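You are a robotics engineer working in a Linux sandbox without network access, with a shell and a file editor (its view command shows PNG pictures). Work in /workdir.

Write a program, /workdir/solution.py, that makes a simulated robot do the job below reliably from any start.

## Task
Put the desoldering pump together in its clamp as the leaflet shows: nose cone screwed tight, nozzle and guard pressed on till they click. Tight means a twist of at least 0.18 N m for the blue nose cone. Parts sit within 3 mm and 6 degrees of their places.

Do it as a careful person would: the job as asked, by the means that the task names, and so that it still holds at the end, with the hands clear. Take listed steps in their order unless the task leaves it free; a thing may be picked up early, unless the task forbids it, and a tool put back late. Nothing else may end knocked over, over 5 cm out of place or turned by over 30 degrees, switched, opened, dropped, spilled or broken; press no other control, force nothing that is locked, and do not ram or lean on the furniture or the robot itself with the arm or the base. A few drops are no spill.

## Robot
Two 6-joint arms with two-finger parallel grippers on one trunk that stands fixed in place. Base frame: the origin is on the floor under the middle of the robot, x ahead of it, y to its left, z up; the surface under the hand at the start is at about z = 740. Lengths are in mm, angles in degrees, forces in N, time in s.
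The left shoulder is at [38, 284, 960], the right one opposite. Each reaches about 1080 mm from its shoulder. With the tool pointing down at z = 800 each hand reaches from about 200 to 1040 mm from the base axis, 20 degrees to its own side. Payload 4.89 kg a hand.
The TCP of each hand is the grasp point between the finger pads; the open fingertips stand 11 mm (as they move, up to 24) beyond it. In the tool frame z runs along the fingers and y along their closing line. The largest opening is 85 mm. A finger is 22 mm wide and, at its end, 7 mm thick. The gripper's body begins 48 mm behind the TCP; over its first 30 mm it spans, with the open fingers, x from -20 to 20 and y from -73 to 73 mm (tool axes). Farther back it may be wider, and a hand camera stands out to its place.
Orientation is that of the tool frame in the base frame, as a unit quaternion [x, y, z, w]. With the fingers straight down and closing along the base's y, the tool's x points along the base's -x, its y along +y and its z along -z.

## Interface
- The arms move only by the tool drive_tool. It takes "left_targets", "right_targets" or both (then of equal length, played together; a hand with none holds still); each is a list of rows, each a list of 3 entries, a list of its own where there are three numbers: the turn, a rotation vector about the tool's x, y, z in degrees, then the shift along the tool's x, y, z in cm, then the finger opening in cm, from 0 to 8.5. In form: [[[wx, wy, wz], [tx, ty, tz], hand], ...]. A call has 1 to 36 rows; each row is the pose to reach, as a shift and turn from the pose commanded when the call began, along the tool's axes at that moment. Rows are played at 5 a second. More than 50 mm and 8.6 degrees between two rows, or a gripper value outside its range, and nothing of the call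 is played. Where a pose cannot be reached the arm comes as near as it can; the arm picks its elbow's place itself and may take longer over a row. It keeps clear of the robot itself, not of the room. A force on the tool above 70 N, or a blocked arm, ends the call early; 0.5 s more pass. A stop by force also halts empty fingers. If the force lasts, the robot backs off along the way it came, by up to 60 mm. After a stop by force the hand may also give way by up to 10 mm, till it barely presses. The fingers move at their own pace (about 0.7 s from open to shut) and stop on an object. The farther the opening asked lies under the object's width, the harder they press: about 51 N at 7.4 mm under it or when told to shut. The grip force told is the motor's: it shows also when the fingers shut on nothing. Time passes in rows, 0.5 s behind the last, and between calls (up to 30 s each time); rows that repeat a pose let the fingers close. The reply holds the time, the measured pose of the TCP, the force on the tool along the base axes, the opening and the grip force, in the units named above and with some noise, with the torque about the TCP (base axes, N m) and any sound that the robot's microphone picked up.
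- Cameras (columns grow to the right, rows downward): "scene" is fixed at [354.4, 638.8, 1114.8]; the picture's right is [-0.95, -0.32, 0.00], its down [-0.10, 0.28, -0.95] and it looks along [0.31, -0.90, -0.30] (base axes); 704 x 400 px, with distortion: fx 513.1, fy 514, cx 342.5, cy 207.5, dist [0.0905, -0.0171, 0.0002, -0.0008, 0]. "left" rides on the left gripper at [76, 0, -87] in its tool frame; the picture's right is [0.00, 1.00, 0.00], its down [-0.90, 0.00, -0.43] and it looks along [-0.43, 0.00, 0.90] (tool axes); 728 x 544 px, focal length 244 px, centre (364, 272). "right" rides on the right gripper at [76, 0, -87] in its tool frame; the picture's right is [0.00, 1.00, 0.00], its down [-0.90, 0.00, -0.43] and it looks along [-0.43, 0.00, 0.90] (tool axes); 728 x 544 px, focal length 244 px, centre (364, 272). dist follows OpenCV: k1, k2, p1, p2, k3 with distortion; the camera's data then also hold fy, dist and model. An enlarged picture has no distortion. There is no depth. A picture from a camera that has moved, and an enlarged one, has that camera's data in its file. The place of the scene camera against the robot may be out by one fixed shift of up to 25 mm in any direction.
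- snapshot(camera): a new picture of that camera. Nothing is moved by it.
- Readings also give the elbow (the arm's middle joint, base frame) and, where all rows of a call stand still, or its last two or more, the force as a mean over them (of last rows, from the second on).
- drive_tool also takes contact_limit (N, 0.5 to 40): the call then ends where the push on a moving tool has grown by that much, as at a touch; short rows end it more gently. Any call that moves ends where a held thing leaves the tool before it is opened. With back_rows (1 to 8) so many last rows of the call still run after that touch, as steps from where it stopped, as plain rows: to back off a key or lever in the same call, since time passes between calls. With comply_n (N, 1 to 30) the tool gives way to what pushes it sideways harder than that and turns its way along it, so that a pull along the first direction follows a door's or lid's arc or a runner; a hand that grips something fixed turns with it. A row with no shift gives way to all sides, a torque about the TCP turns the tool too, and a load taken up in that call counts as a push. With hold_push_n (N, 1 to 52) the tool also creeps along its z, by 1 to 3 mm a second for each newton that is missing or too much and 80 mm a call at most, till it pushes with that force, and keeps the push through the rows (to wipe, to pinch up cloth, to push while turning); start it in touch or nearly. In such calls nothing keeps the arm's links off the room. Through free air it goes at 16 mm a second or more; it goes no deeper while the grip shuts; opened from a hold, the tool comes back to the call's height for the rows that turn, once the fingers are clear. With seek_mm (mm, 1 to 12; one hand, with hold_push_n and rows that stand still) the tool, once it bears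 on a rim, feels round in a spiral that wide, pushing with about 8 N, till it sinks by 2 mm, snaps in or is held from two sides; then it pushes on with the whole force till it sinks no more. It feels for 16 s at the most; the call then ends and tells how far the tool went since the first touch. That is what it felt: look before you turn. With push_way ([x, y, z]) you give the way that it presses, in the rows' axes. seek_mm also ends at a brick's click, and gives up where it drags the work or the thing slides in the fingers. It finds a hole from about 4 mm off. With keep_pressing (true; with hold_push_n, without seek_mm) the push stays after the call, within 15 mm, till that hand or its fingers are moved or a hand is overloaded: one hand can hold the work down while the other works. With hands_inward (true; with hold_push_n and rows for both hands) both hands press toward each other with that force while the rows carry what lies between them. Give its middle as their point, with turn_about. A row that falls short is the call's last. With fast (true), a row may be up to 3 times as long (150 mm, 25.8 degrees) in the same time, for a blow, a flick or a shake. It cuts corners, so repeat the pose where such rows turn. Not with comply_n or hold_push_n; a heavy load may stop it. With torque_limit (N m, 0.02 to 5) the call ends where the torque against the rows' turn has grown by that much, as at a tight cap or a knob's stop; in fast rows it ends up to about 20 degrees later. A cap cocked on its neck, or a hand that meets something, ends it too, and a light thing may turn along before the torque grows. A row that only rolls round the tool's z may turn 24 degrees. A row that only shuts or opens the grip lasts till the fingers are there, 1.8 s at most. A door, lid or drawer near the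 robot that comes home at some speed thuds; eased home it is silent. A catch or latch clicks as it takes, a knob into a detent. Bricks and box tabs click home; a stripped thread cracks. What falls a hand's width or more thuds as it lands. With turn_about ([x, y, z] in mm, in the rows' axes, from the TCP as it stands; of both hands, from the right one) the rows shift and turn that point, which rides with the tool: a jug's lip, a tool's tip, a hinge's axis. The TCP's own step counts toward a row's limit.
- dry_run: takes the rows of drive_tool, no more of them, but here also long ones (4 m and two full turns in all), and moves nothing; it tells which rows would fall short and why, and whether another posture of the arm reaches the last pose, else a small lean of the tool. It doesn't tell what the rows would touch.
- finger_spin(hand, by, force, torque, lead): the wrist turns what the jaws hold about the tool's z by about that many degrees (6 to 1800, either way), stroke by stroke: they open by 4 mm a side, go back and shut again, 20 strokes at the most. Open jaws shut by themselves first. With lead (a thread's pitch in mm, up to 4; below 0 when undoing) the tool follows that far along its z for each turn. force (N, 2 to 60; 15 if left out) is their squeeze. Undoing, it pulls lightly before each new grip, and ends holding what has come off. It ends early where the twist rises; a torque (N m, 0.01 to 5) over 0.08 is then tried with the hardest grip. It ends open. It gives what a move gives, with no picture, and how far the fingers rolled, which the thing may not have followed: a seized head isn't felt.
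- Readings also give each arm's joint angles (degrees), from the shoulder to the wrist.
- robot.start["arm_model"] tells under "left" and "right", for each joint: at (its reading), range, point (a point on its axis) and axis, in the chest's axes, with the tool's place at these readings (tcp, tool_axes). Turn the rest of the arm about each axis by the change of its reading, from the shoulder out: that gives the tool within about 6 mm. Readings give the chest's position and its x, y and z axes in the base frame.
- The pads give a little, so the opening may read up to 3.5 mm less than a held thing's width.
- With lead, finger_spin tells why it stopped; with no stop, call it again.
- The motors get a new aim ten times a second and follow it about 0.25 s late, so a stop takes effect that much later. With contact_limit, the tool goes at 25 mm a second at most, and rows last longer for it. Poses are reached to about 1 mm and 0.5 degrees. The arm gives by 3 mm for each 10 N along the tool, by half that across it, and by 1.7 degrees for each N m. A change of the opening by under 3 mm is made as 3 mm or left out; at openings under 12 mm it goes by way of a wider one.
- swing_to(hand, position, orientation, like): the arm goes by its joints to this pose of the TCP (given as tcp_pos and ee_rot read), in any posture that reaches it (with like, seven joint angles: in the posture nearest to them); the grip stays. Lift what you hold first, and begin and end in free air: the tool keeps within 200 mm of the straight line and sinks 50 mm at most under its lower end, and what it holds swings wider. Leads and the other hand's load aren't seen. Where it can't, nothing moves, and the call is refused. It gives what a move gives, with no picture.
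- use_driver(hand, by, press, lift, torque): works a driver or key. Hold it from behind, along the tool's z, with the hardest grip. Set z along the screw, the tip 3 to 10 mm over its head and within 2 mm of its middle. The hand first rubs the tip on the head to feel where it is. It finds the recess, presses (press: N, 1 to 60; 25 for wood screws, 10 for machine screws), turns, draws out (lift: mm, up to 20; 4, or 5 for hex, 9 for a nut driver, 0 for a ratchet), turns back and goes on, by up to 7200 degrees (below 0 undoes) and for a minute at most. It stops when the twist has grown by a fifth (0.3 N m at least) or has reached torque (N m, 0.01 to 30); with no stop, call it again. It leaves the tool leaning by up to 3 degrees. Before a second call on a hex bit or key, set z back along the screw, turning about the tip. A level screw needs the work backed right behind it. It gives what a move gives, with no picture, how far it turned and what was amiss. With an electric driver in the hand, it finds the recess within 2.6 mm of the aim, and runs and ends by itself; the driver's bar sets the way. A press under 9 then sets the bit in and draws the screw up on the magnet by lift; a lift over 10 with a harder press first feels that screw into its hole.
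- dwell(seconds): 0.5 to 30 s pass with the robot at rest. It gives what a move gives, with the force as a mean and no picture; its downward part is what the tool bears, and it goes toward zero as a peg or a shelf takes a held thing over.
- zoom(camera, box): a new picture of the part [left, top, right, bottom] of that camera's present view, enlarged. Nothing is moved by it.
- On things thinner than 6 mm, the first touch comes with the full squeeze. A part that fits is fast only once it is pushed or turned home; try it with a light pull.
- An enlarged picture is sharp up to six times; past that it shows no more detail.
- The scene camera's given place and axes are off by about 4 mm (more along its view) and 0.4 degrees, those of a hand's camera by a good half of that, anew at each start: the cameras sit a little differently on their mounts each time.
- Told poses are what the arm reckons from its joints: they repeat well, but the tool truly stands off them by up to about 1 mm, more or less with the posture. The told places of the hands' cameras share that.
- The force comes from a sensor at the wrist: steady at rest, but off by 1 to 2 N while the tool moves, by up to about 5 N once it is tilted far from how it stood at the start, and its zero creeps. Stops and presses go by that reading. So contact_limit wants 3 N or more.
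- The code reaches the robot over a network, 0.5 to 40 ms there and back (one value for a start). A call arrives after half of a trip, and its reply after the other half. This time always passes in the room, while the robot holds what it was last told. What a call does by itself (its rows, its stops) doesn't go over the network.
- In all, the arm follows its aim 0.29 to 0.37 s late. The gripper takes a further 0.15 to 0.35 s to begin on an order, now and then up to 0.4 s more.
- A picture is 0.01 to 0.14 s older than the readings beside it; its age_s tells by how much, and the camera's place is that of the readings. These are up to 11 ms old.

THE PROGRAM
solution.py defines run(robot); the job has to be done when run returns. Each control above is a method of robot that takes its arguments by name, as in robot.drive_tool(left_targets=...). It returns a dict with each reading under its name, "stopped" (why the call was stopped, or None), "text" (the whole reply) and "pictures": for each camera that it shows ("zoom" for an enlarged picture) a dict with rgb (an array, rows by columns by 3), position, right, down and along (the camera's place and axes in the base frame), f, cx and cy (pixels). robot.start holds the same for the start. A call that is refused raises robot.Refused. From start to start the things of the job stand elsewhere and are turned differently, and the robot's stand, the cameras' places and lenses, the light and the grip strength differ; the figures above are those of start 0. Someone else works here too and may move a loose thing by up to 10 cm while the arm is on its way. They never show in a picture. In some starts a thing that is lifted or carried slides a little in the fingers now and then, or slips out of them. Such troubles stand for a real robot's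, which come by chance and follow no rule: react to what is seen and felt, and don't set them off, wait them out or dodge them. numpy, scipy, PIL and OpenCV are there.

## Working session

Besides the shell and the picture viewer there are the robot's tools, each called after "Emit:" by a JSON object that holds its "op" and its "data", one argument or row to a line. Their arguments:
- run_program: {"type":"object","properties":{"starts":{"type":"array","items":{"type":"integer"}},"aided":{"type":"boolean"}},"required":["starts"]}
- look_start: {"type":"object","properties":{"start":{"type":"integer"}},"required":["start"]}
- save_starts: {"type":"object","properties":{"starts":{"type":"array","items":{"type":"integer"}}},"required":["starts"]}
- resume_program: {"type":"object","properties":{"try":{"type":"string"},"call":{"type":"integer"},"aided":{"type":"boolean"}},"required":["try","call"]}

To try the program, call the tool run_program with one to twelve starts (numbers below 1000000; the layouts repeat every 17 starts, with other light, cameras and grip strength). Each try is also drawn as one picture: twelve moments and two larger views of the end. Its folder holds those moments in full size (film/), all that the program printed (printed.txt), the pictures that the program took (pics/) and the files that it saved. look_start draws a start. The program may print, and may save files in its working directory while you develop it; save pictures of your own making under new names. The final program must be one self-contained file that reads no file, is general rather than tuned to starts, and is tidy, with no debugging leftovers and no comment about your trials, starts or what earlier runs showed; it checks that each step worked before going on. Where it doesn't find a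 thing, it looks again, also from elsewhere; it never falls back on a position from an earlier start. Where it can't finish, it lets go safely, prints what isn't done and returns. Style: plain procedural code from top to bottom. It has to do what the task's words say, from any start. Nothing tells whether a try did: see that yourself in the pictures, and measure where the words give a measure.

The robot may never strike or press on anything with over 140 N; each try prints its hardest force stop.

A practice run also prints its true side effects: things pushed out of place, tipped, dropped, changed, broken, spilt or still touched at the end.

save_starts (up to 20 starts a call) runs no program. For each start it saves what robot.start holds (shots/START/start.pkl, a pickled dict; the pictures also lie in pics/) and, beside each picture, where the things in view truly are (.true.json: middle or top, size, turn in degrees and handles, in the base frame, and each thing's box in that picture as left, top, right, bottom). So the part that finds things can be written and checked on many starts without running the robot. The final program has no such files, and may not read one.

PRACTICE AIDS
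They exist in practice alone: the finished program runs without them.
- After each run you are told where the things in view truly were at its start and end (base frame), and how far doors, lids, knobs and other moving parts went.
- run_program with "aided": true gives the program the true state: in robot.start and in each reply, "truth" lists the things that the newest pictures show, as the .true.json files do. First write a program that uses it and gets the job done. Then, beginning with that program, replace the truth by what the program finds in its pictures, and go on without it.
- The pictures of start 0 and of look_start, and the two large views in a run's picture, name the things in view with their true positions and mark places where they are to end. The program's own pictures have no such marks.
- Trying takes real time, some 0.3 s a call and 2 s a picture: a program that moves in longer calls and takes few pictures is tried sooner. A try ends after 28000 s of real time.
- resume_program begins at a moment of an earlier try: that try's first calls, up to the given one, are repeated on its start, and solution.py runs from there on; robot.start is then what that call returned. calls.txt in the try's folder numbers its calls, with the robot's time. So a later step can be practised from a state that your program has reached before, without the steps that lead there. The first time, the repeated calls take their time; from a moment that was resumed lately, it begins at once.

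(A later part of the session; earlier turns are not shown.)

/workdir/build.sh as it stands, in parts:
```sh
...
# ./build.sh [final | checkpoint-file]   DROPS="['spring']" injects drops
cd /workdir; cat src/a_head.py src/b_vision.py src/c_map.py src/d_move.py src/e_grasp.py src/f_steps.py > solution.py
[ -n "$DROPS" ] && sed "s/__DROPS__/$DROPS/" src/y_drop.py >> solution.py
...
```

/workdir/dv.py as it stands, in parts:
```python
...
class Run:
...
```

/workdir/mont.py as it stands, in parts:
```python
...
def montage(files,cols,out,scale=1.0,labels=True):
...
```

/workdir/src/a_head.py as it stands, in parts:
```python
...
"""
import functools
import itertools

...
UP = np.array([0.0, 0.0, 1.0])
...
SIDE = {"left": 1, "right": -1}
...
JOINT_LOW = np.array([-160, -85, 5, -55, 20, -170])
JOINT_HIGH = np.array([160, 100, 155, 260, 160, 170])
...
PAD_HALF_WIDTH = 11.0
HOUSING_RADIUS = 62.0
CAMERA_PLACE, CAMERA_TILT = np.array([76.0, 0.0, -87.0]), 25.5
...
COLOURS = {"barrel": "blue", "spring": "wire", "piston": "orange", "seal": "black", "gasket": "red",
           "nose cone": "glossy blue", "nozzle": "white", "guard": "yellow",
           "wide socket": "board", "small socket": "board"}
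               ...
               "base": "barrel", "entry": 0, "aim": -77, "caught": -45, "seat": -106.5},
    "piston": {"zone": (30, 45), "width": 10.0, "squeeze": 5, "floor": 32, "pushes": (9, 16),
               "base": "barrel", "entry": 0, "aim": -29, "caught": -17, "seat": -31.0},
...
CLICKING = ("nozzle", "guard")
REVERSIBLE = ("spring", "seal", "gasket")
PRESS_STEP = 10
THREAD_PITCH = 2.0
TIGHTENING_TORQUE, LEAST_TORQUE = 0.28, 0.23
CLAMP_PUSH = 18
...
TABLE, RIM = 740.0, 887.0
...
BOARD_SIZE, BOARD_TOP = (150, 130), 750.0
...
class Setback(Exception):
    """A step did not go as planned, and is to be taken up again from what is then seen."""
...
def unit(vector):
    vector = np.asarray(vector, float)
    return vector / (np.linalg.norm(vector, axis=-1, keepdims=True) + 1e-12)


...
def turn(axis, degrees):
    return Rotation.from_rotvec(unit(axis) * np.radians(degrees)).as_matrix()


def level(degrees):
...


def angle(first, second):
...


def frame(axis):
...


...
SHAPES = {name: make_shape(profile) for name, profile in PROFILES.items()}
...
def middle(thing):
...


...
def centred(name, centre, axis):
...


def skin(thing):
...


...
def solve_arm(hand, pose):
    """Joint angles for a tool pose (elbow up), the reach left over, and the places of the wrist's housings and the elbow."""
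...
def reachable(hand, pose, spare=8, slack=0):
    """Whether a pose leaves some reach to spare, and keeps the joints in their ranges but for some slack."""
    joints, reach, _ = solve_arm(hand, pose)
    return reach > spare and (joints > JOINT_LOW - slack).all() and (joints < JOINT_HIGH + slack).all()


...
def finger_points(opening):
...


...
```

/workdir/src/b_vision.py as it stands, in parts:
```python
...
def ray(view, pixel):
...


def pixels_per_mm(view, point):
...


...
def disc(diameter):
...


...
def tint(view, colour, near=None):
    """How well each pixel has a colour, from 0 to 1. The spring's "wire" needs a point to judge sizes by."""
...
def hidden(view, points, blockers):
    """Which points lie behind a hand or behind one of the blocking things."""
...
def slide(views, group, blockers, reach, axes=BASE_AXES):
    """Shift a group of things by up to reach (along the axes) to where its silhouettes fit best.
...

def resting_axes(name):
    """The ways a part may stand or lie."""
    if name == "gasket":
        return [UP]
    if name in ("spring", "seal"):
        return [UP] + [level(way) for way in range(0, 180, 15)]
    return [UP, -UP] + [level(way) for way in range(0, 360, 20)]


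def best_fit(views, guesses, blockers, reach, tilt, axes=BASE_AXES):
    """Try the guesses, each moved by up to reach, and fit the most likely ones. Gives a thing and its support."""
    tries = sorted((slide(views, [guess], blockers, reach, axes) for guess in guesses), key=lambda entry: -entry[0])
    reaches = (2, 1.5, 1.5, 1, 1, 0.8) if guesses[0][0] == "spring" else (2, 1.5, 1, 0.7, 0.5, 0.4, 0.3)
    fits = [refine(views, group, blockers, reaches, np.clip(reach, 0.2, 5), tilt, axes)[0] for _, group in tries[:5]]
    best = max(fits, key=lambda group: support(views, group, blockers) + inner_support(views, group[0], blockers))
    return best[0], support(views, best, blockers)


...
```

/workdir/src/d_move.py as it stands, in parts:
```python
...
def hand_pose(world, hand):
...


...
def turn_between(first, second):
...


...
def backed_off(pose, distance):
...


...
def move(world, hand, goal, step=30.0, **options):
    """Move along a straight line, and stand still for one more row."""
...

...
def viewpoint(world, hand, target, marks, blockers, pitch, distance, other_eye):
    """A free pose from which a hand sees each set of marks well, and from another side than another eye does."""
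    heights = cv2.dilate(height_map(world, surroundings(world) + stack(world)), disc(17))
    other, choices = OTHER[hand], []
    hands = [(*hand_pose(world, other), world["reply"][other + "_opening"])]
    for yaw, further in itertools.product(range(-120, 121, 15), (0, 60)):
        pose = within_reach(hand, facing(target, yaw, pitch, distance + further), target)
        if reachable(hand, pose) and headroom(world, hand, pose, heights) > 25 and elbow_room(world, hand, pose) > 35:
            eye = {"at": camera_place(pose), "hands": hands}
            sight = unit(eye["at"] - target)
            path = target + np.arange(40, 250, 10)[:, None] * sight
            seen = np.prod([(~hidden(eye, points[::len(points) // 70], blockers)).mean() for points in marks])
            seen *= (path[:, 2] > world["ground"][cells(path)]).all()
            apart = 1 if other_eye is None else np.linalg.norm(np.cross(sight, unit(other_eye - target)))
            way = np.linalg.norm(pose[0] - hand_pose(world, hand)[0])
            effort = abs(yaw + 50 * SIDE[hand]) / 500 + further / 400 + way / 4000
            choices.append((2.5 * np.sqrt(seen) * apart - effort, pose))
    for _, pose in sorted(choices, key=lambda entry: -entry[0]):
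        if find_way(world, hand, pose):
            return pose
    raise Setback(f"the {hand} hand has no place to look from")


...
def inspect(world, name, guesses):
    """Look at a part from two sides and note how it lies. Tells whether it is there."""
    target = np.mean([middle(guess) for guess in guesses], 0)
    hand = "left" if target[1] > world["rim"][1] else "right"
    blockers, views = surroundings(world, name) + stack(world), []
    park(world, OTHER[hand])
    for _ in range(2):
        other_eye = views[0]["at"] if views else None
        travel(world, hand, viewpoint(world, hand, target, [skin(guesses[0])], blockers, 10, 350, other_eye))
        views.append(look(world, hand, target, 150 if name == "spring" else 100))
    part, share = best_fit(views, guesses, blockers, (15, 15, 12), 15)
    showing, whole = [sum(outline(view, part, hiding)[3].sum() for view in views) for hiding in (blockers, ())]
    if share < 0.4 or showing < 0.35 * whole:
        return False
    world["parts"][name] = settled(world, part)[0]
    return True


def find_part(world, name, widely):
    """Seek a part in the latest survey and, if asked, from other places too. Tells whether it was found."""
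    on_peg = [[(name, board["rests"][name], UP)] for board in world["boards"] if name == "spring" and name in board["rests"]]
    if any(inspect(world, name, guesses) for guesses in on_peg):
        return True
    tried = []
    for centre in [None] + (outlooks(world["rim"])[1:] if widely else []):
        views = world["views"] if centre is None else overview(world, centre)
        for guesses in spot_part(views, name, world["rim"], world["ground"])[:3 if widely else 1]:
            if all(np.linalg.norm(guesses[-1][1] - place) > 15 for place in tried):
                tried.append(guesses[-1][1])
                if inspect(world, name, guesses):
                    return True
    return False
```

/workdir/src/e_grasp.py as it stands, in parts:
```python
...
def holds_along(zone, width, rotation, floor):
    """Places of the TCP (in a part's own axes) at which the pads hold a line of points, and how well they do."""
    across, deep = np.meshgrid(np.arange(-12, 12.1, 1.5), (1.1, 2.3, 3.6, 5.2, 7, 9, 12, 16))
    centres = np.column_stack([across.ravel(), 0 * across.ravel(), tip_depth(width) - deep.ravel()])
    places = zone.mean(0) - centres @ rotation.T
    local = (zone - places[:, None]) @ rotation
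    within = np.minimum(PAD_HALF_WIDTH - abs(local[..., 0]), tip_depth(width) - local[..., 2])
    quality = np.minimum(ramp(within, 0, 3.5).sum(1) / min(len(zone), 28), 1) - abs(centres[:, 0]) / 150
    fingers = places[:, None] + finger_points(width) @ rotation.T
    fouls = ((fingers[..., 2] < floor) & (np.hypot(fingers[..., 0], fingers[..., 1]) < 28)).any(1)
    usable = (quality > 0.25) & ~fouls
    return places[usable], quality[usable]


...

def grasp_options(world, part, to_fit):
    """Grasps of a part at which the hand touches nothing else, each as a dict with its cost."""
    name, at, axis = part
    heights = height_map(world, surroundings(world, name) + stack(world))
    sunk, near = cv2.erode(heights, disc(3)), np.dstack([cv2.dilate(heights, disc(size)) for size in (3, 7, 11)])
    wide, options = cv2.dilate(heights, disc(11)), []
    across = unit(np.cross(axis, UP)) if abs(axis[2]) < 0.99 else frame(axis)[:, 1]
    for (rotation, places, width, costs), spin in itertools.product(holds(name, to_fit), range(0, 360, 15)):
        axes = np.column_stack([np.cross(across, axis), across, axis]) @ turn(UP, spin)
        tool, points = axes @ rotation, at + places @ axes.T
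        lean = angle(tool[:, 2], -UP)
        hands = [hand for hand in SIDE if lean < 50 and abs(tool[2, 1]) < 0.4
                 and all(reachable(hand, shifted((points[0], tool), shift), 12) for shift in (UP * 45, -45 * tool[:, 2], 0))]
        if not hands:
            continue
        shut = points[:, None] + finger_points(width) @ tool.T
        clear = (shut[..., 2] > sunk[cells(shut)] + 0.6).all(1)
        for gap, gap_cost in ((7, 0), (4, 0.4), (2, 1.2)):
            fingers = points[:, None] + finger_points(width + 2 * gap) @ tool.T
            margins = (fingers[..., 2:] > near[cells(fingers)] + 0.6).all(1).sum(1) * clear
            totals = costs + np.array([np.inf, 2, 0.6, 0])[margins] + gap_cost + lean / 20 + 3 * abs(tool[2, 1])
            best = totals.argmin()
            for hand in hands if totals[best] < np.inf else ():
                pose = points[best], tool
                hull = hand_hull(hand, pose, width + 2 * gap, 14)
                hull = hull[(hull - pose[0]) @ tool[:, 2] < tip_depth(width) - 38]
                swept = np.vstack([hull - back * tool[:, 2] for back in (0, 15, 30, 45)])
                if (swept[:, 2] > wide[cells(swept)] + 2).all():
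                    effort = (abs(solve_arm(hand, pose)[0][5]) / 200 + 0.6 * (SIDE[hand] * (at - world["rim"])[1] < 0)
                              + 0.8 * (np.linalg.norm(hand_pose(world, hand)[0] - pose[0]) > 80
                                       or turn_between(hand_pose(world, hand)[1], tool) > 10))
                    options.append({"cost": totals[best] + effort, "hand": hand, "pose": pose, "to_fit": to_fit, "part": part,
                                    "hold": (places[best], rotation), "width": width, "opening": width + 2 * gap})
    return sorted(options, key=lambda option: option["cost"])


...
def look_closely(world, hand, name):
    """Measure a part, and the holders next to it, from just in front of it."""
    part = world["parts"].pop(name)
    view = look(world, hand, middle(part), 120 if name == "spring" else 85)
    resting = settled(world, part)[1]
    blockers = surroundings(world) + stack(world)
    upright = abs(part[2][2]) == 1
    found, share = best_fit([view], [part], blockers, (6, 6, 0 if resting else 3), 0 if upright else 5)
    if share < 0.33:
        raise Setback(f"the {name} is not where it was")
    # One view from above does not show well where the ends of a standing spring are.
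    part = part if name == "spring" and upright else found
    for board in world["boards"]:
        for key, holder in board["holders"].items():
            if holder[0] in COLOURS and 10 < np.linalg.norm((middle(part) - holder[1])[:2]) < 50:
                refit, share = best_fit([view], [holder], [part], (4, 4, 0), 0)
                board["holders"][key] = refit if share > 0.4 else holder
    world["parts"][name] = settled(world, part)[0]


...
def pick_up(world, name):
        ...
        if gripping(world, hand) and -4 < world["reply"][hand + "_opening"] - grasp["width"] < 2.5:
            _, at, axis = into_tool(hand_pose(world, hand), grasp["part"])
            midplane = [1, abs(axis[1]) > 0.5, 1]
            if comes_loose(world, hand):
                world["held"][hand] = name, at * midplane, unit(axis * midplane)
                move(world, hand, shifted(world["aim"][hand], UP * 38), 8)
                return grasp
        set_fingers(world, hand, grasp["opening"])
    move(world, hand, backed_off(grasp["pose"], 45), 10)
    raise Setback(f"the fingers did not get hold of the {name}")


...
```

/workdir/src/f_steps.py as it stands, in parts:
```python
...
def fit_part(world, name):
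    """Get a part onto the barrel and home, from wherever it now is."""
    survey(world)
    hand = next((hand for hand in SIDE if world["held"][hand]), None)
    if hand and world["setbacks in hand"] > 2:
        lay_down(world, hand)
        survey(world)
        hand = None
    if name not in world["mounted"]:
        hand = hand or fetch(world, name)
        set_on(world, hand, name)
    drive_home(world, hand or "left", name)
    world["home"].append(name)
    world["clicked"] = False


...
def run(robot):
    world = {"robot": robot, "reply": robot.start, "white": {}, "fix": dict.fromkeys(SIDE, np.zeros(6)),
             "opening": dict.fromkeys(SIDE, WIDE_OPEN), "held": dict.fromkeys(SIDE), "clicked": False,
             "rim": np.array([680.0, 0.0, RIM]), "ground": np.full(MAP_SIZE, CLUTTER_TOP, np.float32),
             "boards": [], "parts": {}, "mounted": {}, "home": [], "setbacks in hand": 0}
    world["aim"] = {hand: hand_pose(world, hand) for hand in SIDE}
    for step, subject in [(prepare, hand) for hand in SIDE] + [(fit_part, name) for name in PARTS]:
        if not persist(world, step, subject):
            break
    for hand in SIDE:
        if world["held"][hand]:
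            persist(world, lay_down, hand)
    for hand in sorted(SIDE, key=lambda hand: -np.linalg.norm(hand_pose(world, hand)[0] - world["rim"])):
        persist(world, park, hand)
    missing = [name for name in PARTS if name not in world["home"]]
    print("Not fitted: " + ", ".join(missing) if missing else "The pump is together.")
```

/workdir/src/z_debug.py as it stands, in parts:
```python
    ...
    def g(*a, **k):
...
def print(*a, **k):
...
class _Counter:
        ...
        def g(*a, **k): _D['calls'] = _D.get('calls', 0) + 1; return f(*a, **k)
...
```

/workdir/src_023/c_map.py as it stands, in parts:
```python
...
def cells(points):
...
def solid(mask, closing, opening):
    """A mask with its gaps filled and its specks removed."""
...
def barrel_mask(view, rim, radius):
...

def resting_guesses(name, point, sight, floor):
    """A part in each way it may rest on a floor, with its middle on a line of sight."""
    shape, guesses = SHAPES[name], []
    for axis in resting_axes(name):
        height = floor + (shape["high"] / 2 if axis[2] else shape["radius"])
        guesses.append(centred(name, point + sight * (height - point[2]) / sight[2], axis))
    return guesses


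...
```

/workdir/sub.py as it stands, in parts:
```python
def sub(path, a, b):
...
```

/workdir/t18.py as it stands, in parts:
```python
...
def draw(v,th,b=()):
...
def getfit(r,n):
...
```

View /workdir/v/m.png

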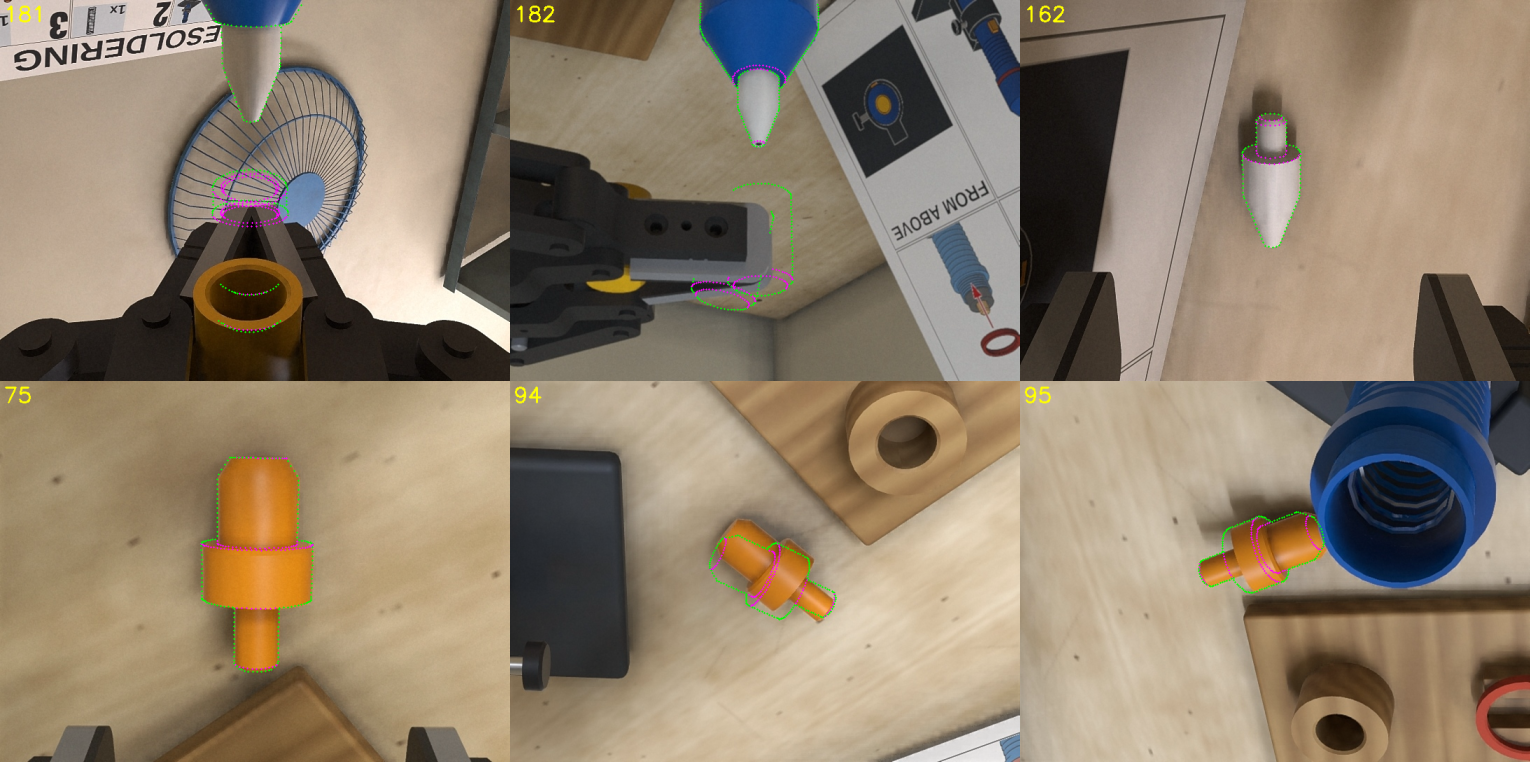

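```bash
cd /workdir && python3 - <<'E'
from sub import sub
# resting tilts
sub('a_head.py','''REVERSIBLE = ("spring", "seal", "gasket")
''','''REVERSIBLE = ("spring", "seal", "gasket")
RESTING_TILTS = {"spring": (0, 90), "piston": (0, 180, 76, 90, 115), "seal": (0, 25, 90), "gasket": (0, 20),
                 "nose cone": (0, 180, 90, 118), "nozzle": (0, 180, 90, 110), "guard": (0, 180, 90)}
''')
s=open('/workdir/src/b_vision.py').read()
a=s.index('def resting_axes(name):'); b=s.index('def best_fit(')
s=s[:a]+s[b:]
open('/workdir/src/b_vision.py','w').write(s)
s=open('/workdir/src/c_map.py').read()
a=s.index('def resting_guesses(')
s=s[:a]+'''def resting_guesses(name, point, sight):
    """A part in each way it may rest at the height of the boards, with its middle on a line of sight."""
    guesses = []
    for tilt in RESTING_TILTS[name]:
        height = BOARD_TOP - skin(centred(name, np.zeros(3), turn(level(0), tilt) @ UP))[:, 2].min()
        ways = [0] if tilt % 180 == 0 else range(0, 180, 10) if tilt == 90 and name in REVERSIBLE else range(0, 360, 20)
        centre = point + sight * (height - point[2]) / sight[2]
        guesses += [centred(name, centre, turn(level(way), tilt).round(9) @ UP) for way in ways]
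    return guesses


def spot_part(views, name, rim, ground):
    """Patches of a part's colour and size, the most likely one first. Each comes as a list of guesses."""
    shape, patches = SHAPES[name], []
    least, most = sorted([np.pi * shape["radius"] ** 2, 2 * shape["radius"] * shape["high"]])
    for view in views:
        strength = tint(view, COLOURS[name], view["at"] + view["axes"][2] * 400)
        mask = (strength > (0.25 if name == "spring" else 0.6)) & (barrel_mask(view, rim, 17) == 0)
        if name == "seal":  # The clamp's foot is black too, but not as dark.
            mask &= cv2.morphologyEx(view["light"], cv2.MORPH_BLACKHAT, disc(41)) > 0.2
            mask = solid(mask, disc(1), disc(5))
        _, labels, stats, centres = cv2.connectedComponentsWithStats(mask.astype(np.uint8))
        for label in np.flatnonzero(stats[:, cv2.CC_STAT_AREA] > 15)[1:]:
            sight = ray(view, centres[label])
            place = view["at"] + sight * (BOARD_TOP - view["at"][2]) / min(sight[2], -0.1)
            area = stats[label, cv2.CC_STAT_AREA] / pixels_per_mm(view, place) ** 2
            on_table = sight[2] < -0.3 and ground[cells(place)] < TABLE + 45 and not hidden(view, place[None], ())[0]
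            if on_table and 0.15 * least < area < 2.5 * most:
                patch = (labels == label).astype(np.uint8)
                around = cv2.dilate(patch, disc(25)) > cv2.dilate(patch, disc(9))
                setting = max(tint(view, "wood")[around].mean(), 0.7 * (np.linalg.norm((place - rim)[:2]) < 75))
                likelihood = min(1, area / (0.6 * least)) * (0.2 + setting) * strength[patch > 0].mean()
                patches.append((likelihood, view, place, sight))
    spots = []
    for likelihood, view, place, sight in sorted(patches, key=lambda entry: -entry[0])[:6]:
        guesses = resting_guesses(name, place, sight)
        score = max(slide([view], [guess], (), (8, 8, 0))[0] for guess in guesses[:2] + guesses[2::3])
        spots.append((likelihood * score, guesses))
    return [guesses for _, guesses in sorted(spots, key=lambda entry: -entry[0])]
'''
open('/workdir/src/c_map.py','w').write(s)
sub('d_move.py','''    part, share = best_fit(views, guesses, blockers, (15, 15, 12), 15)
''','''    part, share = best_fit(views, guesses, blockers, (15, 15, 13), 15)
    if name == "spring" and len(guesses) > 1:  # Often only a stretch of it is spotted.
        part, share = best_fit(views, [part], blockers, (3, 3, 45), 15, frame(part[2]))
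''')
sub('d_move.py','''                if inspect(world, name, guesses):
                    return True
''','''                with contextlib.suppress(Setback):
                    if inspect(world, name, guesses):
                        return True
''')
sub('a_head.py','import functools\n','import contextlib\nimport functools\n')
sub('a_head.py','''    """Whether a pose leaves some reach to spare, and keeps the joints in their ranges but for some slack."""
    joints, reach, _ = solve_arm(hand, pose)
    return reach > spare and (joints > JOINT_LOW - slack).all() and (joints < JOINT_HIGH + slack).all()
''','''    """Whether a pose leaves some reach to spare, the elbow off the trunk and the joints about in their ranges."""
    joints, reach, housings = solve_arm(hand, pose)
    in_range = (joints > JOINT_LOW - slack).all() and (joints < JOINT_HIGH + slack).all()
    return in_range and reach > spare and np.linalg.norm(housings[-1, :2]) > TRUNK_RADIUS
''')
sub('a_head.py','HOUSING_RADIUS = 62.0','HOUSING_RADIUS, TRUNK_RADIUS = 62.0, 240.0')
sub('a_head.py','"squeeze": 5, "floor": 32,','"squeeze": 5, "floor": 34.5,')
sub('e_grasp.py','''    found, share = best_fit([view], [part], blockers, (6, 6, 0 if resting else 3), 0 if upright else 5)
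''','''    tilt = 0 if upright else (0.2, 0.2, 5) if name == "spring" else 5
    found, share = best_fit([view], [part], blockers, (6, 6, 0 if resting or name == "spring" else 3), tilt)
''')
sub('e_grasp.py','''    if share < 0.33:
        raise Setback(f"the {name} is not where it was")''','''    if share < (0.25 if name == "spring" else 0.33):
        raise Setback(f"the {name} is not where it was")''')
sub('e_grasp.py','''hands = [hand for hand in SIDE if lean < 50 and abs(tool[2, 1]) < 0.4
''','''hands = [hand for hand in SIDE if lean < 50 and abs(tool[2, 1]) < 0.4 and SIDE[hand] * (at - world["rim"])[1] > -150
''')
sub('e_grasp.py','''    fingers = places[:, None] + finger_points(width) @ rotation.T
''','''    quality -= 0.04 * abs(rotation[0, 2]) * np.maximum(0, 0.28 * width - deep.ravel())
    fingers = places[:, None] + finger_points(width) @ rotation.T
''')
# variety after a miss
s=open('/workdir/src/e_grasp.py').read()
a=s.index('                    effort = (abs(solve_arm'); b=s.index('    return sorted(options, key')
s=s[:a]+'''                    option = {"hand": hand, "pose": pose, "part": part, "to_fit": to_fit,
                              "hold": (places[best], rotation), "width": width, "opening": width + 2 * gap}
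                    options.append({**option, "cost": totals[best] + effort(world, option)})
'''+s[b:]
s=s.replace('''def grasp_options(world''','''def alike(first, second):
    return np.linalg.norm(first[0] - second[0]) < 80 and turn_between(first[1], second[1]) < 10


def effort(world, grasp):
    """What speaks against a grasp: a twisted wrist, reaching across, a long way there, and having missed with it."""
    hand, pose = grasp["hand"], grasp["pose"]
    missed = sum(1 + (miss["opening"] <= grasp["opening"]) for miss in world["misses"] if alike(miss["pose"], pose))
    return (abs(solve_arm(hand, pose)[0][5]) / 200 + 0.6 * (SIDE[hand] * (pose[0] - world["rim"])[1] < 0)
            + 0.8 * (not alike(hand_pose(world, hand), pose)) + missed)


def grasp_options(world''')
s=s.replace('''    move(world, hand, backed_off(grasp["pose"], 45), 10)
''','''    move(world, hand, backed_off(grasp["pose"], 45), 10)
    world["misses"].append(grasp)
''')
open('/workdir/src/e_grasp.py','w').write(s)
sub('d_move.py','''            effort = abs(yaw + 50 * SIDE[hand]) / 500 + further / 400 + way / 4000
            choices.append((2.5 * np.sqrt(seen) * apart - effort, pose))''','''            cost = abs(yaw + 50 * SIDE[hand]) / 500 + further / 400 + way / 4000
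            choices.append((2.5 * np.sqrt(seen) * apart - cost, pose))''')
sub('f_steps.py','''"home": [], "setbacks in hand": 0}''','''"home": [], "misses": [], "setbacks in hand": 0}''')
sub('f_steps.py','''    world["home"].append(name)
    world["clicked"] = False
''','''    world["home"].append(name)
    world["clicked"], world["misses"] = False, []
''')
E
cat > t23.py <<'E'
# replay spot_part for first surveys (all parts) and for the surveys after drops
from dv import *
import re,glob,os,time
from multiprocessing import Pool
def one(d):
    r=Run(d); log=open('runs/%s/log.txt'%d).read(); out=[]
    # every successful inspect: (name, place); the survey before it
    ov=[n for n in range(len(r.raw)-1) if r.raw[n][0]['f']<560 and r.raw[n+1][0]['f']<560]
    for m in re.finditer(r'fit \[(\d+), \d+\] <([a-z ]+) \[[^\]]*\] tilt ([\d.]+) hd \S+ mid \[([^\]]*)\] sup (\S+).*\n.*= True',log):
        n,name,mid=int(m[1]),m[2],np.array(m[4].split(),float)
        if name=='spring' and float(m[3])<10: continue
        k=max(x for x in ov if x<n); views=[r.view(k),r.view(k+1)]
        rim=np.array(re.findall(r'survey rim \[([^\]]*)\]',log[:m.start()])[-1].split(),float)
        t=time.time(); sp=spot_part(views,name,rim,r.world['ground']); t=time.time()-t
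        ds=[np.linalg.norm((np.mean([middle(x) for x in g],0)-mid)[:2]) for g in sp]
        rank=next((i for i,x in enumerate(ds) if x<(45 if name=='spring' else 18)),None)
        out.append((d,k,name,rank,np.round(ds),t))
    return out
if __name__=='__main__':
    ds=[os.path.basename(d) for p in sys.argv[1:] for d in sorted(glob.glob('runs/%s_*'%p))]
    res=[x for o in Pool(2).map(one,ds) for x in o]
    print(len(res),max(x[5] for x in res))
    for x in res:
        if x[3]!=0: print(*x[:5])
    r=Run('024_start76'); print([middle(g[0]) for g in spot_part([r.view(93),r.view(94)],'seal',r.world['rim'],r.world['ground'])])
E
python3 t23.py 023 024
```

```text
248 0.6261763572692871
023_start71 24 nozzle 1 [403.   6.  93.  10. 606. 433.]
024_start69 43 spring 1 [305.   2.  33.]
024_start71 42 spring 1 [56. 18. 13.  8. 78.]
024_start73 20 nozzle 1 [453.   1. 664.  70. 355. 350.]
024_start81 52 spring 1 [ 47.  16.  21.  14. 178.]
[array([664.34, -22.34, 754.5 ]), array([663.38, -14.82, 754.5 ]), array([718.87, -61.13, 754.5 ]), array([ 662.43, -136.49,  754.5 ]), array([ 626.26, -134.11,  754.5 ]), array([636.45, -33.27, 754.5 ])]
```

```bash
cd /workdir && cat > t24.py <<'E'
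from t18 import *
import time
ims=[]
for run,n in (('024_start74',107),('024_start81',162),('024_start81',157),('024_start81',94),('024_start71',39),('024_start71',48),('024_start69',39),('024_start69',41),('024_start73',41),('024_start73',48)):
    r=Run(run); vs,g,b,reach,t,th,sup=getfit(r,n); views=[r.view(k) for k,_,_ in vs]; name=th[0]; t0=time.time()
    sight=unit(middle(g[-1])-middle(g[0])); g=resting_guesses(name,middle(g[-1]),sight)
    part,share=best_fit(views,g,b,(15,15,13),15)
    if name=='spring': part,share=best_fit(views,[part],b,(3,3,45),15,frame(part[2]))
    print(run,n,name,'%.2f -> %.2f'%(sup,share),middle(part),round(angle(part[2],UP),1),'%.1fs'%(time.time()-t0))
    ims.append(draw(views[0],part,b))
montage(ims,5,'v/m.png',0.48)
E
python3 t24.py
```

```text
024_start74 107 nose cone 0.36 -> 0.66 [848.65  38.85 757.96] 120.0 2.4s
024_start81 162 nose cone 0.41 -> 0.72 [ 770.13 -108.94  757.66] 119.4 2.2s
024_start81 157 nose cone 0.47 -> 0.74 [ 970.81 -103.1   756.65] 120.1 2.3s
024_start81 94 piston 0.36 -> 0.61 [925.98  59.64 751.73] 76.0 2.8s
024_start71 39 spring 0.41 -> 0.69 [679.1   86.91 761.33] 92.2 1.9s
024_start71 48 spring 0.49 -> 0.61 [679.11  86.99 761.38] 93.7 1.9s
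024_start69 39 spring 0.35 -> 0.53 [668.07 235.48 759.86] 89.0 1.8s
024_start69 41 spring 0.36 -> 0.52 [668.18 235.92 759.28] 89.1 1.7s
024_start73 41 spring 0.45 -> 0.62 [615.7  146.6  763.66] 85.7 1.9s
024_start73 48 spring 0.57 -> 0.64 [614.46 142.7  766.38] 84.3 1.9s
```

View /workdir/v/m.png

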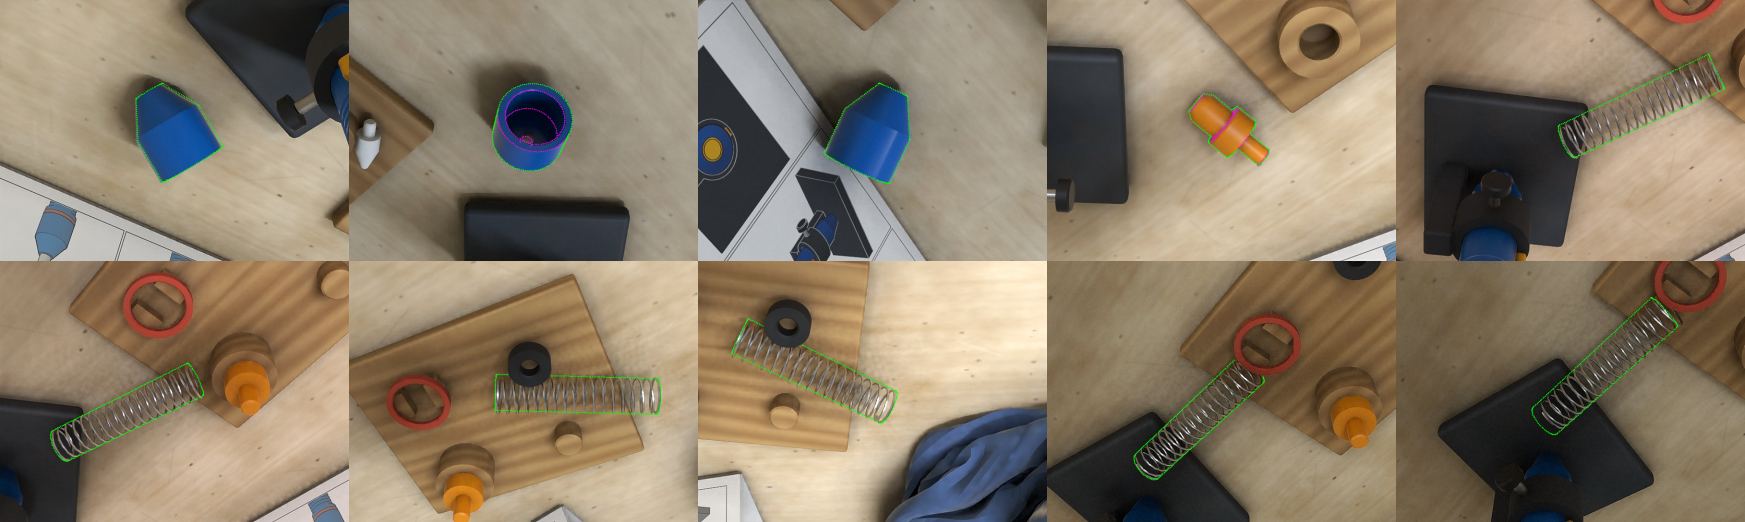

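```bash
cd /workdir && ls && cat build.sh && wc -l src/*.py && cat src/a_head.py
```

```text
__pycache__
build.sh
cal.py
data.py
dv.py
e1.py
fix.pkl
k0.py
lg.sh
lib0.py
log.txt
mont.py
pics
rect.py
runs
shots
showp.py
shp.py
solution.py
src
src_022
src_023
st.py
start0
sub.py
t1.py
t10.py
t11.py
t12.py
t13.py
t14.py
t15.py
t16.py
t17.py
t18.py
t19.py
t2.py
t20.py
t21.py
t22.py
t23.py
t24.py
t3.py
t4.py
t5.py
t6.py
t7.py
t8.py
t9.py
tab.py
tv.py
v
v0.py
x1.py
#!/bin/bash
# ./build.sh [final | checkpoint-file]   DROPS="['spring']" injects drops
cd /workdir; cat src/a_head.py src/b_vision.py src/c_map.py src/d_move.py src/e_grasp.py src/f_steps.py > solution.py
[ -n "$DROPS" ] && sed "s/__DROPS__/$DROPS/" src/y_drop.py >> solution.py
[ "$1" = final ] || cat src/z_debug.py >> solution.py
[ -f "$1" ] && echo "import zlib, base64; _RESUME.append(_pickle.loads(zlib.decompress(base64.b64decode('$(cat $1)'))))" >> solution.py
python3 -m py_compile solution.py
  294 src/a_head.py
  328 src/b_vision.py
  189 src/c_map.py
  321 src/d_move.py
  245 src/e_grasp.py
  370 src/f_steps.py
   18 src/y_drop.py
   85 src/z_debug.py
 1850 total
"""Put the desoldering pump together in its clamp.

The hand cameras are first calibrated on the barrel. Then each part in the leaflet's order is
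found by its colour and outline, picked up, measured in the fingers above the barrel from both
hand cameras, set on, pressed or screwed home, and looked at again before the next one is fetched.

Lengths are in mm and angles in degrees. All parts are turned shapes, so a "thing" is a tuple
(name, centre of its lower end, direction of its axis). A hand's pose is (position, rotation matrix).
"""
import contextlib
import functools
import itertools

import cv2
import numpy as np
from scipy.spatial.distance import cdist
from scipy.spatial.transform import Rotation

UP = np.array([0.0, 0.0, 1.0])
BASE_AXES = np.eye(3)
DOWN_TOOL = np.diag([-1.0, 1.0, -1.0])
SIDE = {"left": 1, "right": -1}
OTHER = {"left": "right", "right": "left"}

# The arms: shoulder place, link lengths and the working ranges of the six moving joints.
SHOULDER = np.array([60.0, 420.0, 960.0])
UPPER_ARM, FOREARM, ARM_OFFSET, WRIST, TOOL = 425.0, 392.0, 134.0, 100.0, 242.0
JOINT_LOW = np.array([-160, -85, 5, -55, 20, -170])
JOINT_HIGH = np.array([160, 100, 155, 260, 160, 170])
OUTWARD_GIVE = 0.033  # mm for each N by which a hand that pushes down gives way from its shoulder
WIDE_OPEN = 85.0
PAD_HALF_WIDTH = 11.0
HOUSING_RADIUS, TRUNK_RADIUS = 62.0, 240.0
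CAMERA_PLACE, CAMERA_TILT = np.array([76.0, 0.0, -87.0]), 25.5
PICTURE_HALF, FOCAL_LENGTH = np.array([364.0, 272.0]), 244.0

# Half sections (radius, height), anticlockwise. The barrel's heights count from its rim.
PROFILES = {
    "barrel": [(0, -135), (15, -135), (15, -17), (17.95, -17), (17.95, -12), (14.2, -12), (14.2, 0),
               (12.95, 0), (12.95, -107), (0, -107)],
    "spring": [(0, 0), (10.4, 0), (10.4, 93), (0, 93)],
    "piston": [(0, 0), (6, 0), (8.7, 4), (8.7, 18), (12.1, 18), (12.1, 30), (5, 30), (5, 45), (4, 46), (0, 46)],
    "seal": [(6.2, 0), (12, 0), (12, 9), (6.2, 9), (5.25, 8), (5.25, 1)],
    "gasket": [(15, 0), (18.4, 0), (18.4, 4), (15, 4)],
    "nose cone": [(14.6, 0), (18.4, 0), (18.4, 24.6), (8, 44), (3.9, 44), (3.2, 43), (3.2, 30), (14.6, 20)],
    "nozzle": [(0, 0), (2.4, 0), (3.15, 0.8), (3.15, 8), (6.2, 8), (6.2, 17.7), (1.8, 30), (0, 30)],
    "guard": [(6.9, 0), (8.95, 0), (8.95, 25.5), (7.45, 27), (0, 27), (0, 24), (6.4, 24), (6.4, 0.6)],
    "wide socket": [(9.8, 0), (18.25, 0), (18.25, 20), (9.8, 20)],
    "small socket": [(4, 0), (12.5, 0), (12.5, 12), (4, 12)],
    "peg": [(0, 0), (9, 0), (9, 20), (0, 20)],
    "post": [(0, 0), (8, 0), (8, 8), (0, 8)],
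    "ribs": [(0, 0), (17.5, 0), (17.5, 8), (0, 8)],
}
COLOURS = {"barrel": "blue", "spring": "wire", "piston": "orange", "seal": "black", "gasket": "red",
           "nose cone": "glossy blue", "nozzle": "white", "guard": "yellow",
           "wide socket": "board", "small socket": "board"}
SHEEN = {"barrel": 1.0}  # how far in from its outline a thing shows no colour

# The parts in the leaflet's order. Heights on the barrel are those of the part's lower end over the rim.
#   zone, width: the stretch of the part that the pads hold, and how thick it is there
#   squeeze: how far under that width the fingers are told to close
#   floor: how far down the part the fingers may come without meeting the barrel
#   pushes: the forces with which it is pushed home while it is still held
#   base: the piece that it is centred on; entry: the height at which it reaches the top of the stack
#   aim: the height that it is lowered to; caught: it is on its way in if it gets below this; seat: its place
PARTS = {
    "spring": {"zone": (78, 93), "width": 21.5, "squeeze": 3, "floor": 79, "pushes": (),
               "base": "barrel", "entry": 0, "aim": -77, "caught": -45, "seat": -106.5},
    "piston": {"zone": (30, 45), "width": 10.0, "squeeze": 5, "floor": 34.5, "pushes": (9, 16),
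               "base": "barrel", "entry": 0, "aim": -29, "caught": -17, "seat": -31.0},
    "seal": {"zone": (0, 9), "width": 24.0, "squeeze": 4, "floor": -4, "pushes": (),
             "base": "piston", "entry": 17, "aim": 13, "caught": 18, "seat": -2.0},
    "gasket": {"zone": (0, 4), "width": 36.8, "squeeze": 3, "floor": -3, "pushes": (),
               "base": "barrel", "entry": 15, "aim": -11.5, "caught": -5, "seat": -12.0},
    "nose cone": {"zone": (0, 24), "width": 36.8, "squeeze": 4, "floor": 5, "pushes": (),
                  "base": "barrel", "entry": 15, "aim": -5, "caught": -0.8, "seat": -8.0},
    "nozzle": {"zone": (8, 17.7), "width": 12.4, "squeeze": 8, "floor": 9.2, "pushes": (10, 15),
               "base": "nose cone", "entry": 36, "aim": 31, "caught": 37.5, "seat": 28.0},
    "guard": {"zone": (0, 25), "width": 17.9, "squeeze": 8, "floor": 3, "pushes": (10, 16, 22),
              "base": "nose cone", "entry": 58, "aim": 36, "caught": 49, "seat": 36.5},
}
CLICKING = ("nozzle", "guard")
REVERSIBLE = ("spring", "seal", "gasket")
RESTING_TILTS = {"spring": (0, 90), "piston": (0, 180, 76, 90, 115), "seal": (0, 25, 90), "gasket": (0, 20),
                 "nose cone": (0, 180, 90, 118), "nozzle": (0, 180, 90, 110), "guard": (0, 180, 90)}
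PRESS_STEP = 10
THREAD_PITCH = 2.0
TIGHTENING_TORQUE, LEAST_TORQUE = 0.28, 0.23
CLAMP_PUSH = 18
LEANS = (0, 6, 12, 20, 30)
ATTEMPTS = 8

TABLE, RIM = 740.0, 887.0
CLAMP_SIZE, CLAMP_TOP = (116, 96), 752.0
CLAMP_COLUMNS = ((45, 816.0), (24, 832.0))
BOARD_SIZE, BOARD_TOP = (150, 130), 750.0
# The holders on each of the two boards: shape, place in the board's axes, the part it carries and how high.
HOLDERS = ([("wide socket", 35, 30, "piston", 2), ("peg", -35, 30, "spring", 0),
            ("post", -35, -32, "seal", 8), ("ribs", 35, -32, "gasket", 8)],
           [("small socket", -35, -32, "nozzle", 4)])

# The hands keep within this much behind and beside the barrel, clear of the walls round the table.
ROOM_BEHIND, ROOM_BESIDE = 270, 570
CLUTTER_TOP, WALL_TOP = 1010.0, 2000.0

# Maps of the table have cells of 1 mm, rows along x and columns along y.
MAP_CORNER, MAP_SIZE = np.array([300.0, -700.0]), (900, 1400)


class Setback(Exception):
    """A step did not go as planned, and is to be taken up again from what is then seen."""


# ---------------------------------------------------------------- geometry

def unit(vector):
    vector = np.asarray(vector, float)
    return vector / (np.linalg.norm(vector, axis=-1, keepdims=True) + 1e-12)


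def ramp(value, zero, one):
    return np.clip((value - zero) / (one - zero), 0, 1)


def turn(axis, degrees):
    return Rotation.from_rotvec(unit(axis) * np.radians(degrees)).as_matrix()


def level(degrees):
    return np.array([np.cos(np.radians(degrees)), np.sin(np.radians(degrees)), 0.0])


def angle(first, second):
    return np.degrees(np.arccos(np.clip(unit(first) @ unit(second), -1, 1)))


def frame(axis):
    x = unit(np.cross(axis, [0.3, 0.9, 0.1] if abs(axis[1]) < 0.8 else [1, 0, 0.1]))
    return np.column_stack([x, np.cross(axis, x), axis])


def pointing(yaw, pitch=0):
    """The tool straight down, then pitched forward and turned to the left."""
    return turn(UP, yaw) @ turn([0, 1, 0], -pitch) @ DOWN_TOOL


def make_shape(profile):
    """A turned shape: its profile, the profile's normals, a raster of it and points on its skin."""
    profile = np.array(profile, float)
    low, high, radius = profile[:, 1].min(), profile[:, 1].max(), profile[:, 0].max()
    raster = np.zeros((int((high - low) * 10) + 21, int(radius * 10) + 12), np.uint8)
    cv2.fillPoly(raster, [np.round((profile - [0, low - 1]) * 10).astype(np.int32)], 1)
    steps = np.roll(profile, -1, 0) - profile
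    section = np.vstack([start + np.linspace(0, 1, int(np.linalg.norm(step) / 0.7) + 2)[:, None] * step
                         for start, step in zip(profile, steps)])
    rings = [section[:, :1] * level(a) + section[:, 1:] * UP for a in np.arange(0, 360, 40 / radius)]
    return {"profile": profile, "normals": unit(steps[:, ::-1] * [1, -1]), "raster": raster,
            "skin": np.vstack(rings), "low": low, "high": high, "radius": radius}


SHAPES = {name: make_shape(profile) for name, profile in PROFILES.items()}


def inside(shape, points):
    raster = shape["raster"]
    column = np.minimum(np.hypot(points[..., 0], points[..., 1]) * 10 + 0.5, raster.shape[1] - 1)
    row = np.clip((points[..., 2] - shape["low"] + 1) * 10 + 0.5, 0, raster.shape[0] - 1)
    return raster[row.astype(int), column.astype(int)] > 0


def middle(thing):
    name, at, axis = thing
    return at + axis * (SHAPES[name]["high"] / 2)


def top_of(thing):
    name, at, axis = thing
    return at + axis * SHAPES[name]["high"]


def centred(name, centre, axis):
    return name, centre - axis * (SHAPES[name]["high"] / 2), axis


def skin(thing):
    name, at, axis = thing
    return at + SHAPES[name]["skin"] @ frame(axis).T


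def into_tool(pose, thing):
    return thing[0], pose[1].T @ (thing[1] - pose[0]), pose[1].T @ thing[2]


def from_tool(pose, thing):
    return thing[0], pose[0] + pose[1] @ thing[1], pose[1] @ thing[2]


# ---------------------------------------------------------------- the arm and the hand

def shoulder(hand):
    return SHOULDER * [1, SIDE[hand], 1]


def solve_arm(hand, pose):
    """Joint angles for a tool pose (elbow up), the reach left over, and the places of the wrist's housings and the elbow."""
    position, rotation = pose
    side, z = SIDE[hand], rotation[:, 2]
    wrist = position - TOOL * z - shoulder(hand)
    swing = np.arctan2(wrist[1], wrist[0]) + side * np.arcsin(min(1, ARM_OFFSET / np.hypot(*wrist[:2])))
    out = level(np.degrees(swing))
    across = np.cross(UP, out)
    offset = unit(np.cross(z, across))
    inner = wrist - WRIST * offset
    span = np.hypot(inner @ out, inner[2])
    elbow = np.arccos(np.clip((span ** 2 - UPPER_ARM ** 2 - FOREARM ** 2) / (2 * UPPER_ARM * FOREARM), -1, 1))
    lift = np.arctan2(inner @ out, inner[2]) - np.arctan2(FOREARM * np.sin(elbow), UPPER_ARM + FOREARM * np.cos(elbow))
    bend = lift + elbow + np.arctan2(offset[2], offset @ out)
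    swivel = np.arccos(np.clip(-side * z @ across, -1, 1))
    roll = np.arctan2(side * np.cross(offset, rotation[:, 0]) @ z, -offset @ rotation[:, 0])
    upper_arm = UPPER_ARM * (out * np.sin(lift) + UP * np.cos(lift))
    housings = shoulder(hand) + np.array([wrist, inner, inner + side * ARM_OFFSET * across, upper_arm])
    return np.degrees([-side * swing, lift, elbow, bend, swivel, roll]), UPPER_ARM + FOREARM - span, housings


def arm_pose(hand, joints):
    """The tool's pose at these joint angles."""
    side = SIDE[hand]
    out = level(-side * joints[0])
    inward = -side * np.cross(UP, out)
    lift, elbow, bend, swivel = np.radians(joints[1:5])
    rise = bend - lift - elbow
    offset = out * np.cos(rise) + UP * np.sin(rise)
    z = (out * np.sin(rise) - UP * np.cos(rise)) * np.sin(swivel) + inward * np.cos(swivel)
    x = turn(-side * z, joints[5]) @ -offset
    links = sum(length * (out * np.sin(slant) + UP * np.cos(slant))
                for length, slant in ((UPPER_ARM, lift), (FOREARM, lift + elbow)))
    position = shoulder(hand) + links + ARM_OFFSET * inward + WRIST * offset + TOOL * z
    return position, np.column_stack([x, np.cross(z, x), z])


def reachable(hand, pose, spare=8, slack=0):
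    """Whether a pose leaves some reach to spare, the elbow off the trunk and the joints about in their ranges."""
    joints, reach, housings = solve_arm(hand, pose)
    in_range = (joints > JOINT_LOW - slack).all() and (joints < JOINT_HIGH + slack).all()
    return in_range and reach > spare and np.linalg.norm(housings[-1, :2]) > TRUNK_RADIUS


def within_reach(hand, pose, pivot):
    """The pose, leaned toward the shoulder about a pivot as far as the arm needs it."""
    position, rotation = pose
    lean = turn(np.cross(pivot - shoulder(hand), UP), 1.5)
    for _ in range(30):
        if solve_arm(hand, (position, rotation))[1] < 14:
            position, rotation = pivot + lean @ (position - pivot), lean @ rotation
    return position, rotation


def heading(vector):
    return np.degrees(np.arctan2(vector[1], vector[0]))


def tip_depth(opening):
    """How far the fingertips stand beyond the TCP."""
    return np.sqrt(57.15 ** 2 - (opening / 2 - 6.2) ** 2) - 33.15


def hand_boxes(opening):
    """The hand as boxes (low corner, high corner) in tool axes: fingers first, then body and camera."""
    gap, tip = opening / 2, tip_depth(opening)
    finger = [((-11, gap, tip - 37), (11, gap + 7.5, tip)),
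              ((-9, gap, tip - 37), (9, gap + 14, tip - 11)),
              ((-20, gap, -78), (20, min(gap + 42, 73), tip - 35))]
    mirrored = [((x0, -y1, z0), (x1, -y0, z1)) for (x0, y0, z0), (x1, y1, z1) in finger]
    body = [((-20, -45, -78), (20, 45, -48)), ((-42, -45, -190), (42, 45, -78)), ((40, -24, -125), (100, 24, -68))]
    return np.array(finger[:2] + mirrored[:2] + finger[2:] + mirrored[2:] + body, float)


def box_points(boxes, spacing):
    points = []
    for low, high in boxes:
        axes = [np.linspace(a, b, int((b - a) / spacing) + 2) for a, b in zip(low, high)]
        grid = np.stack(np.meshgrid(*axes), -1).reshape(-1, 3)
        points.append(grid[((grid == low) | (grid == high)).any(1)])
    return np.vstack(points)


@functools.lru_cache(maxsize=None)
def finger_points(opening):
    return box_points(hand_boxes(opening)[:4], 3.5)


@functools.lru_cache(maxsize=None)
def hand_points(opening, spacing=11):
    return box_points(hand_boxes(opening), spacing)
```

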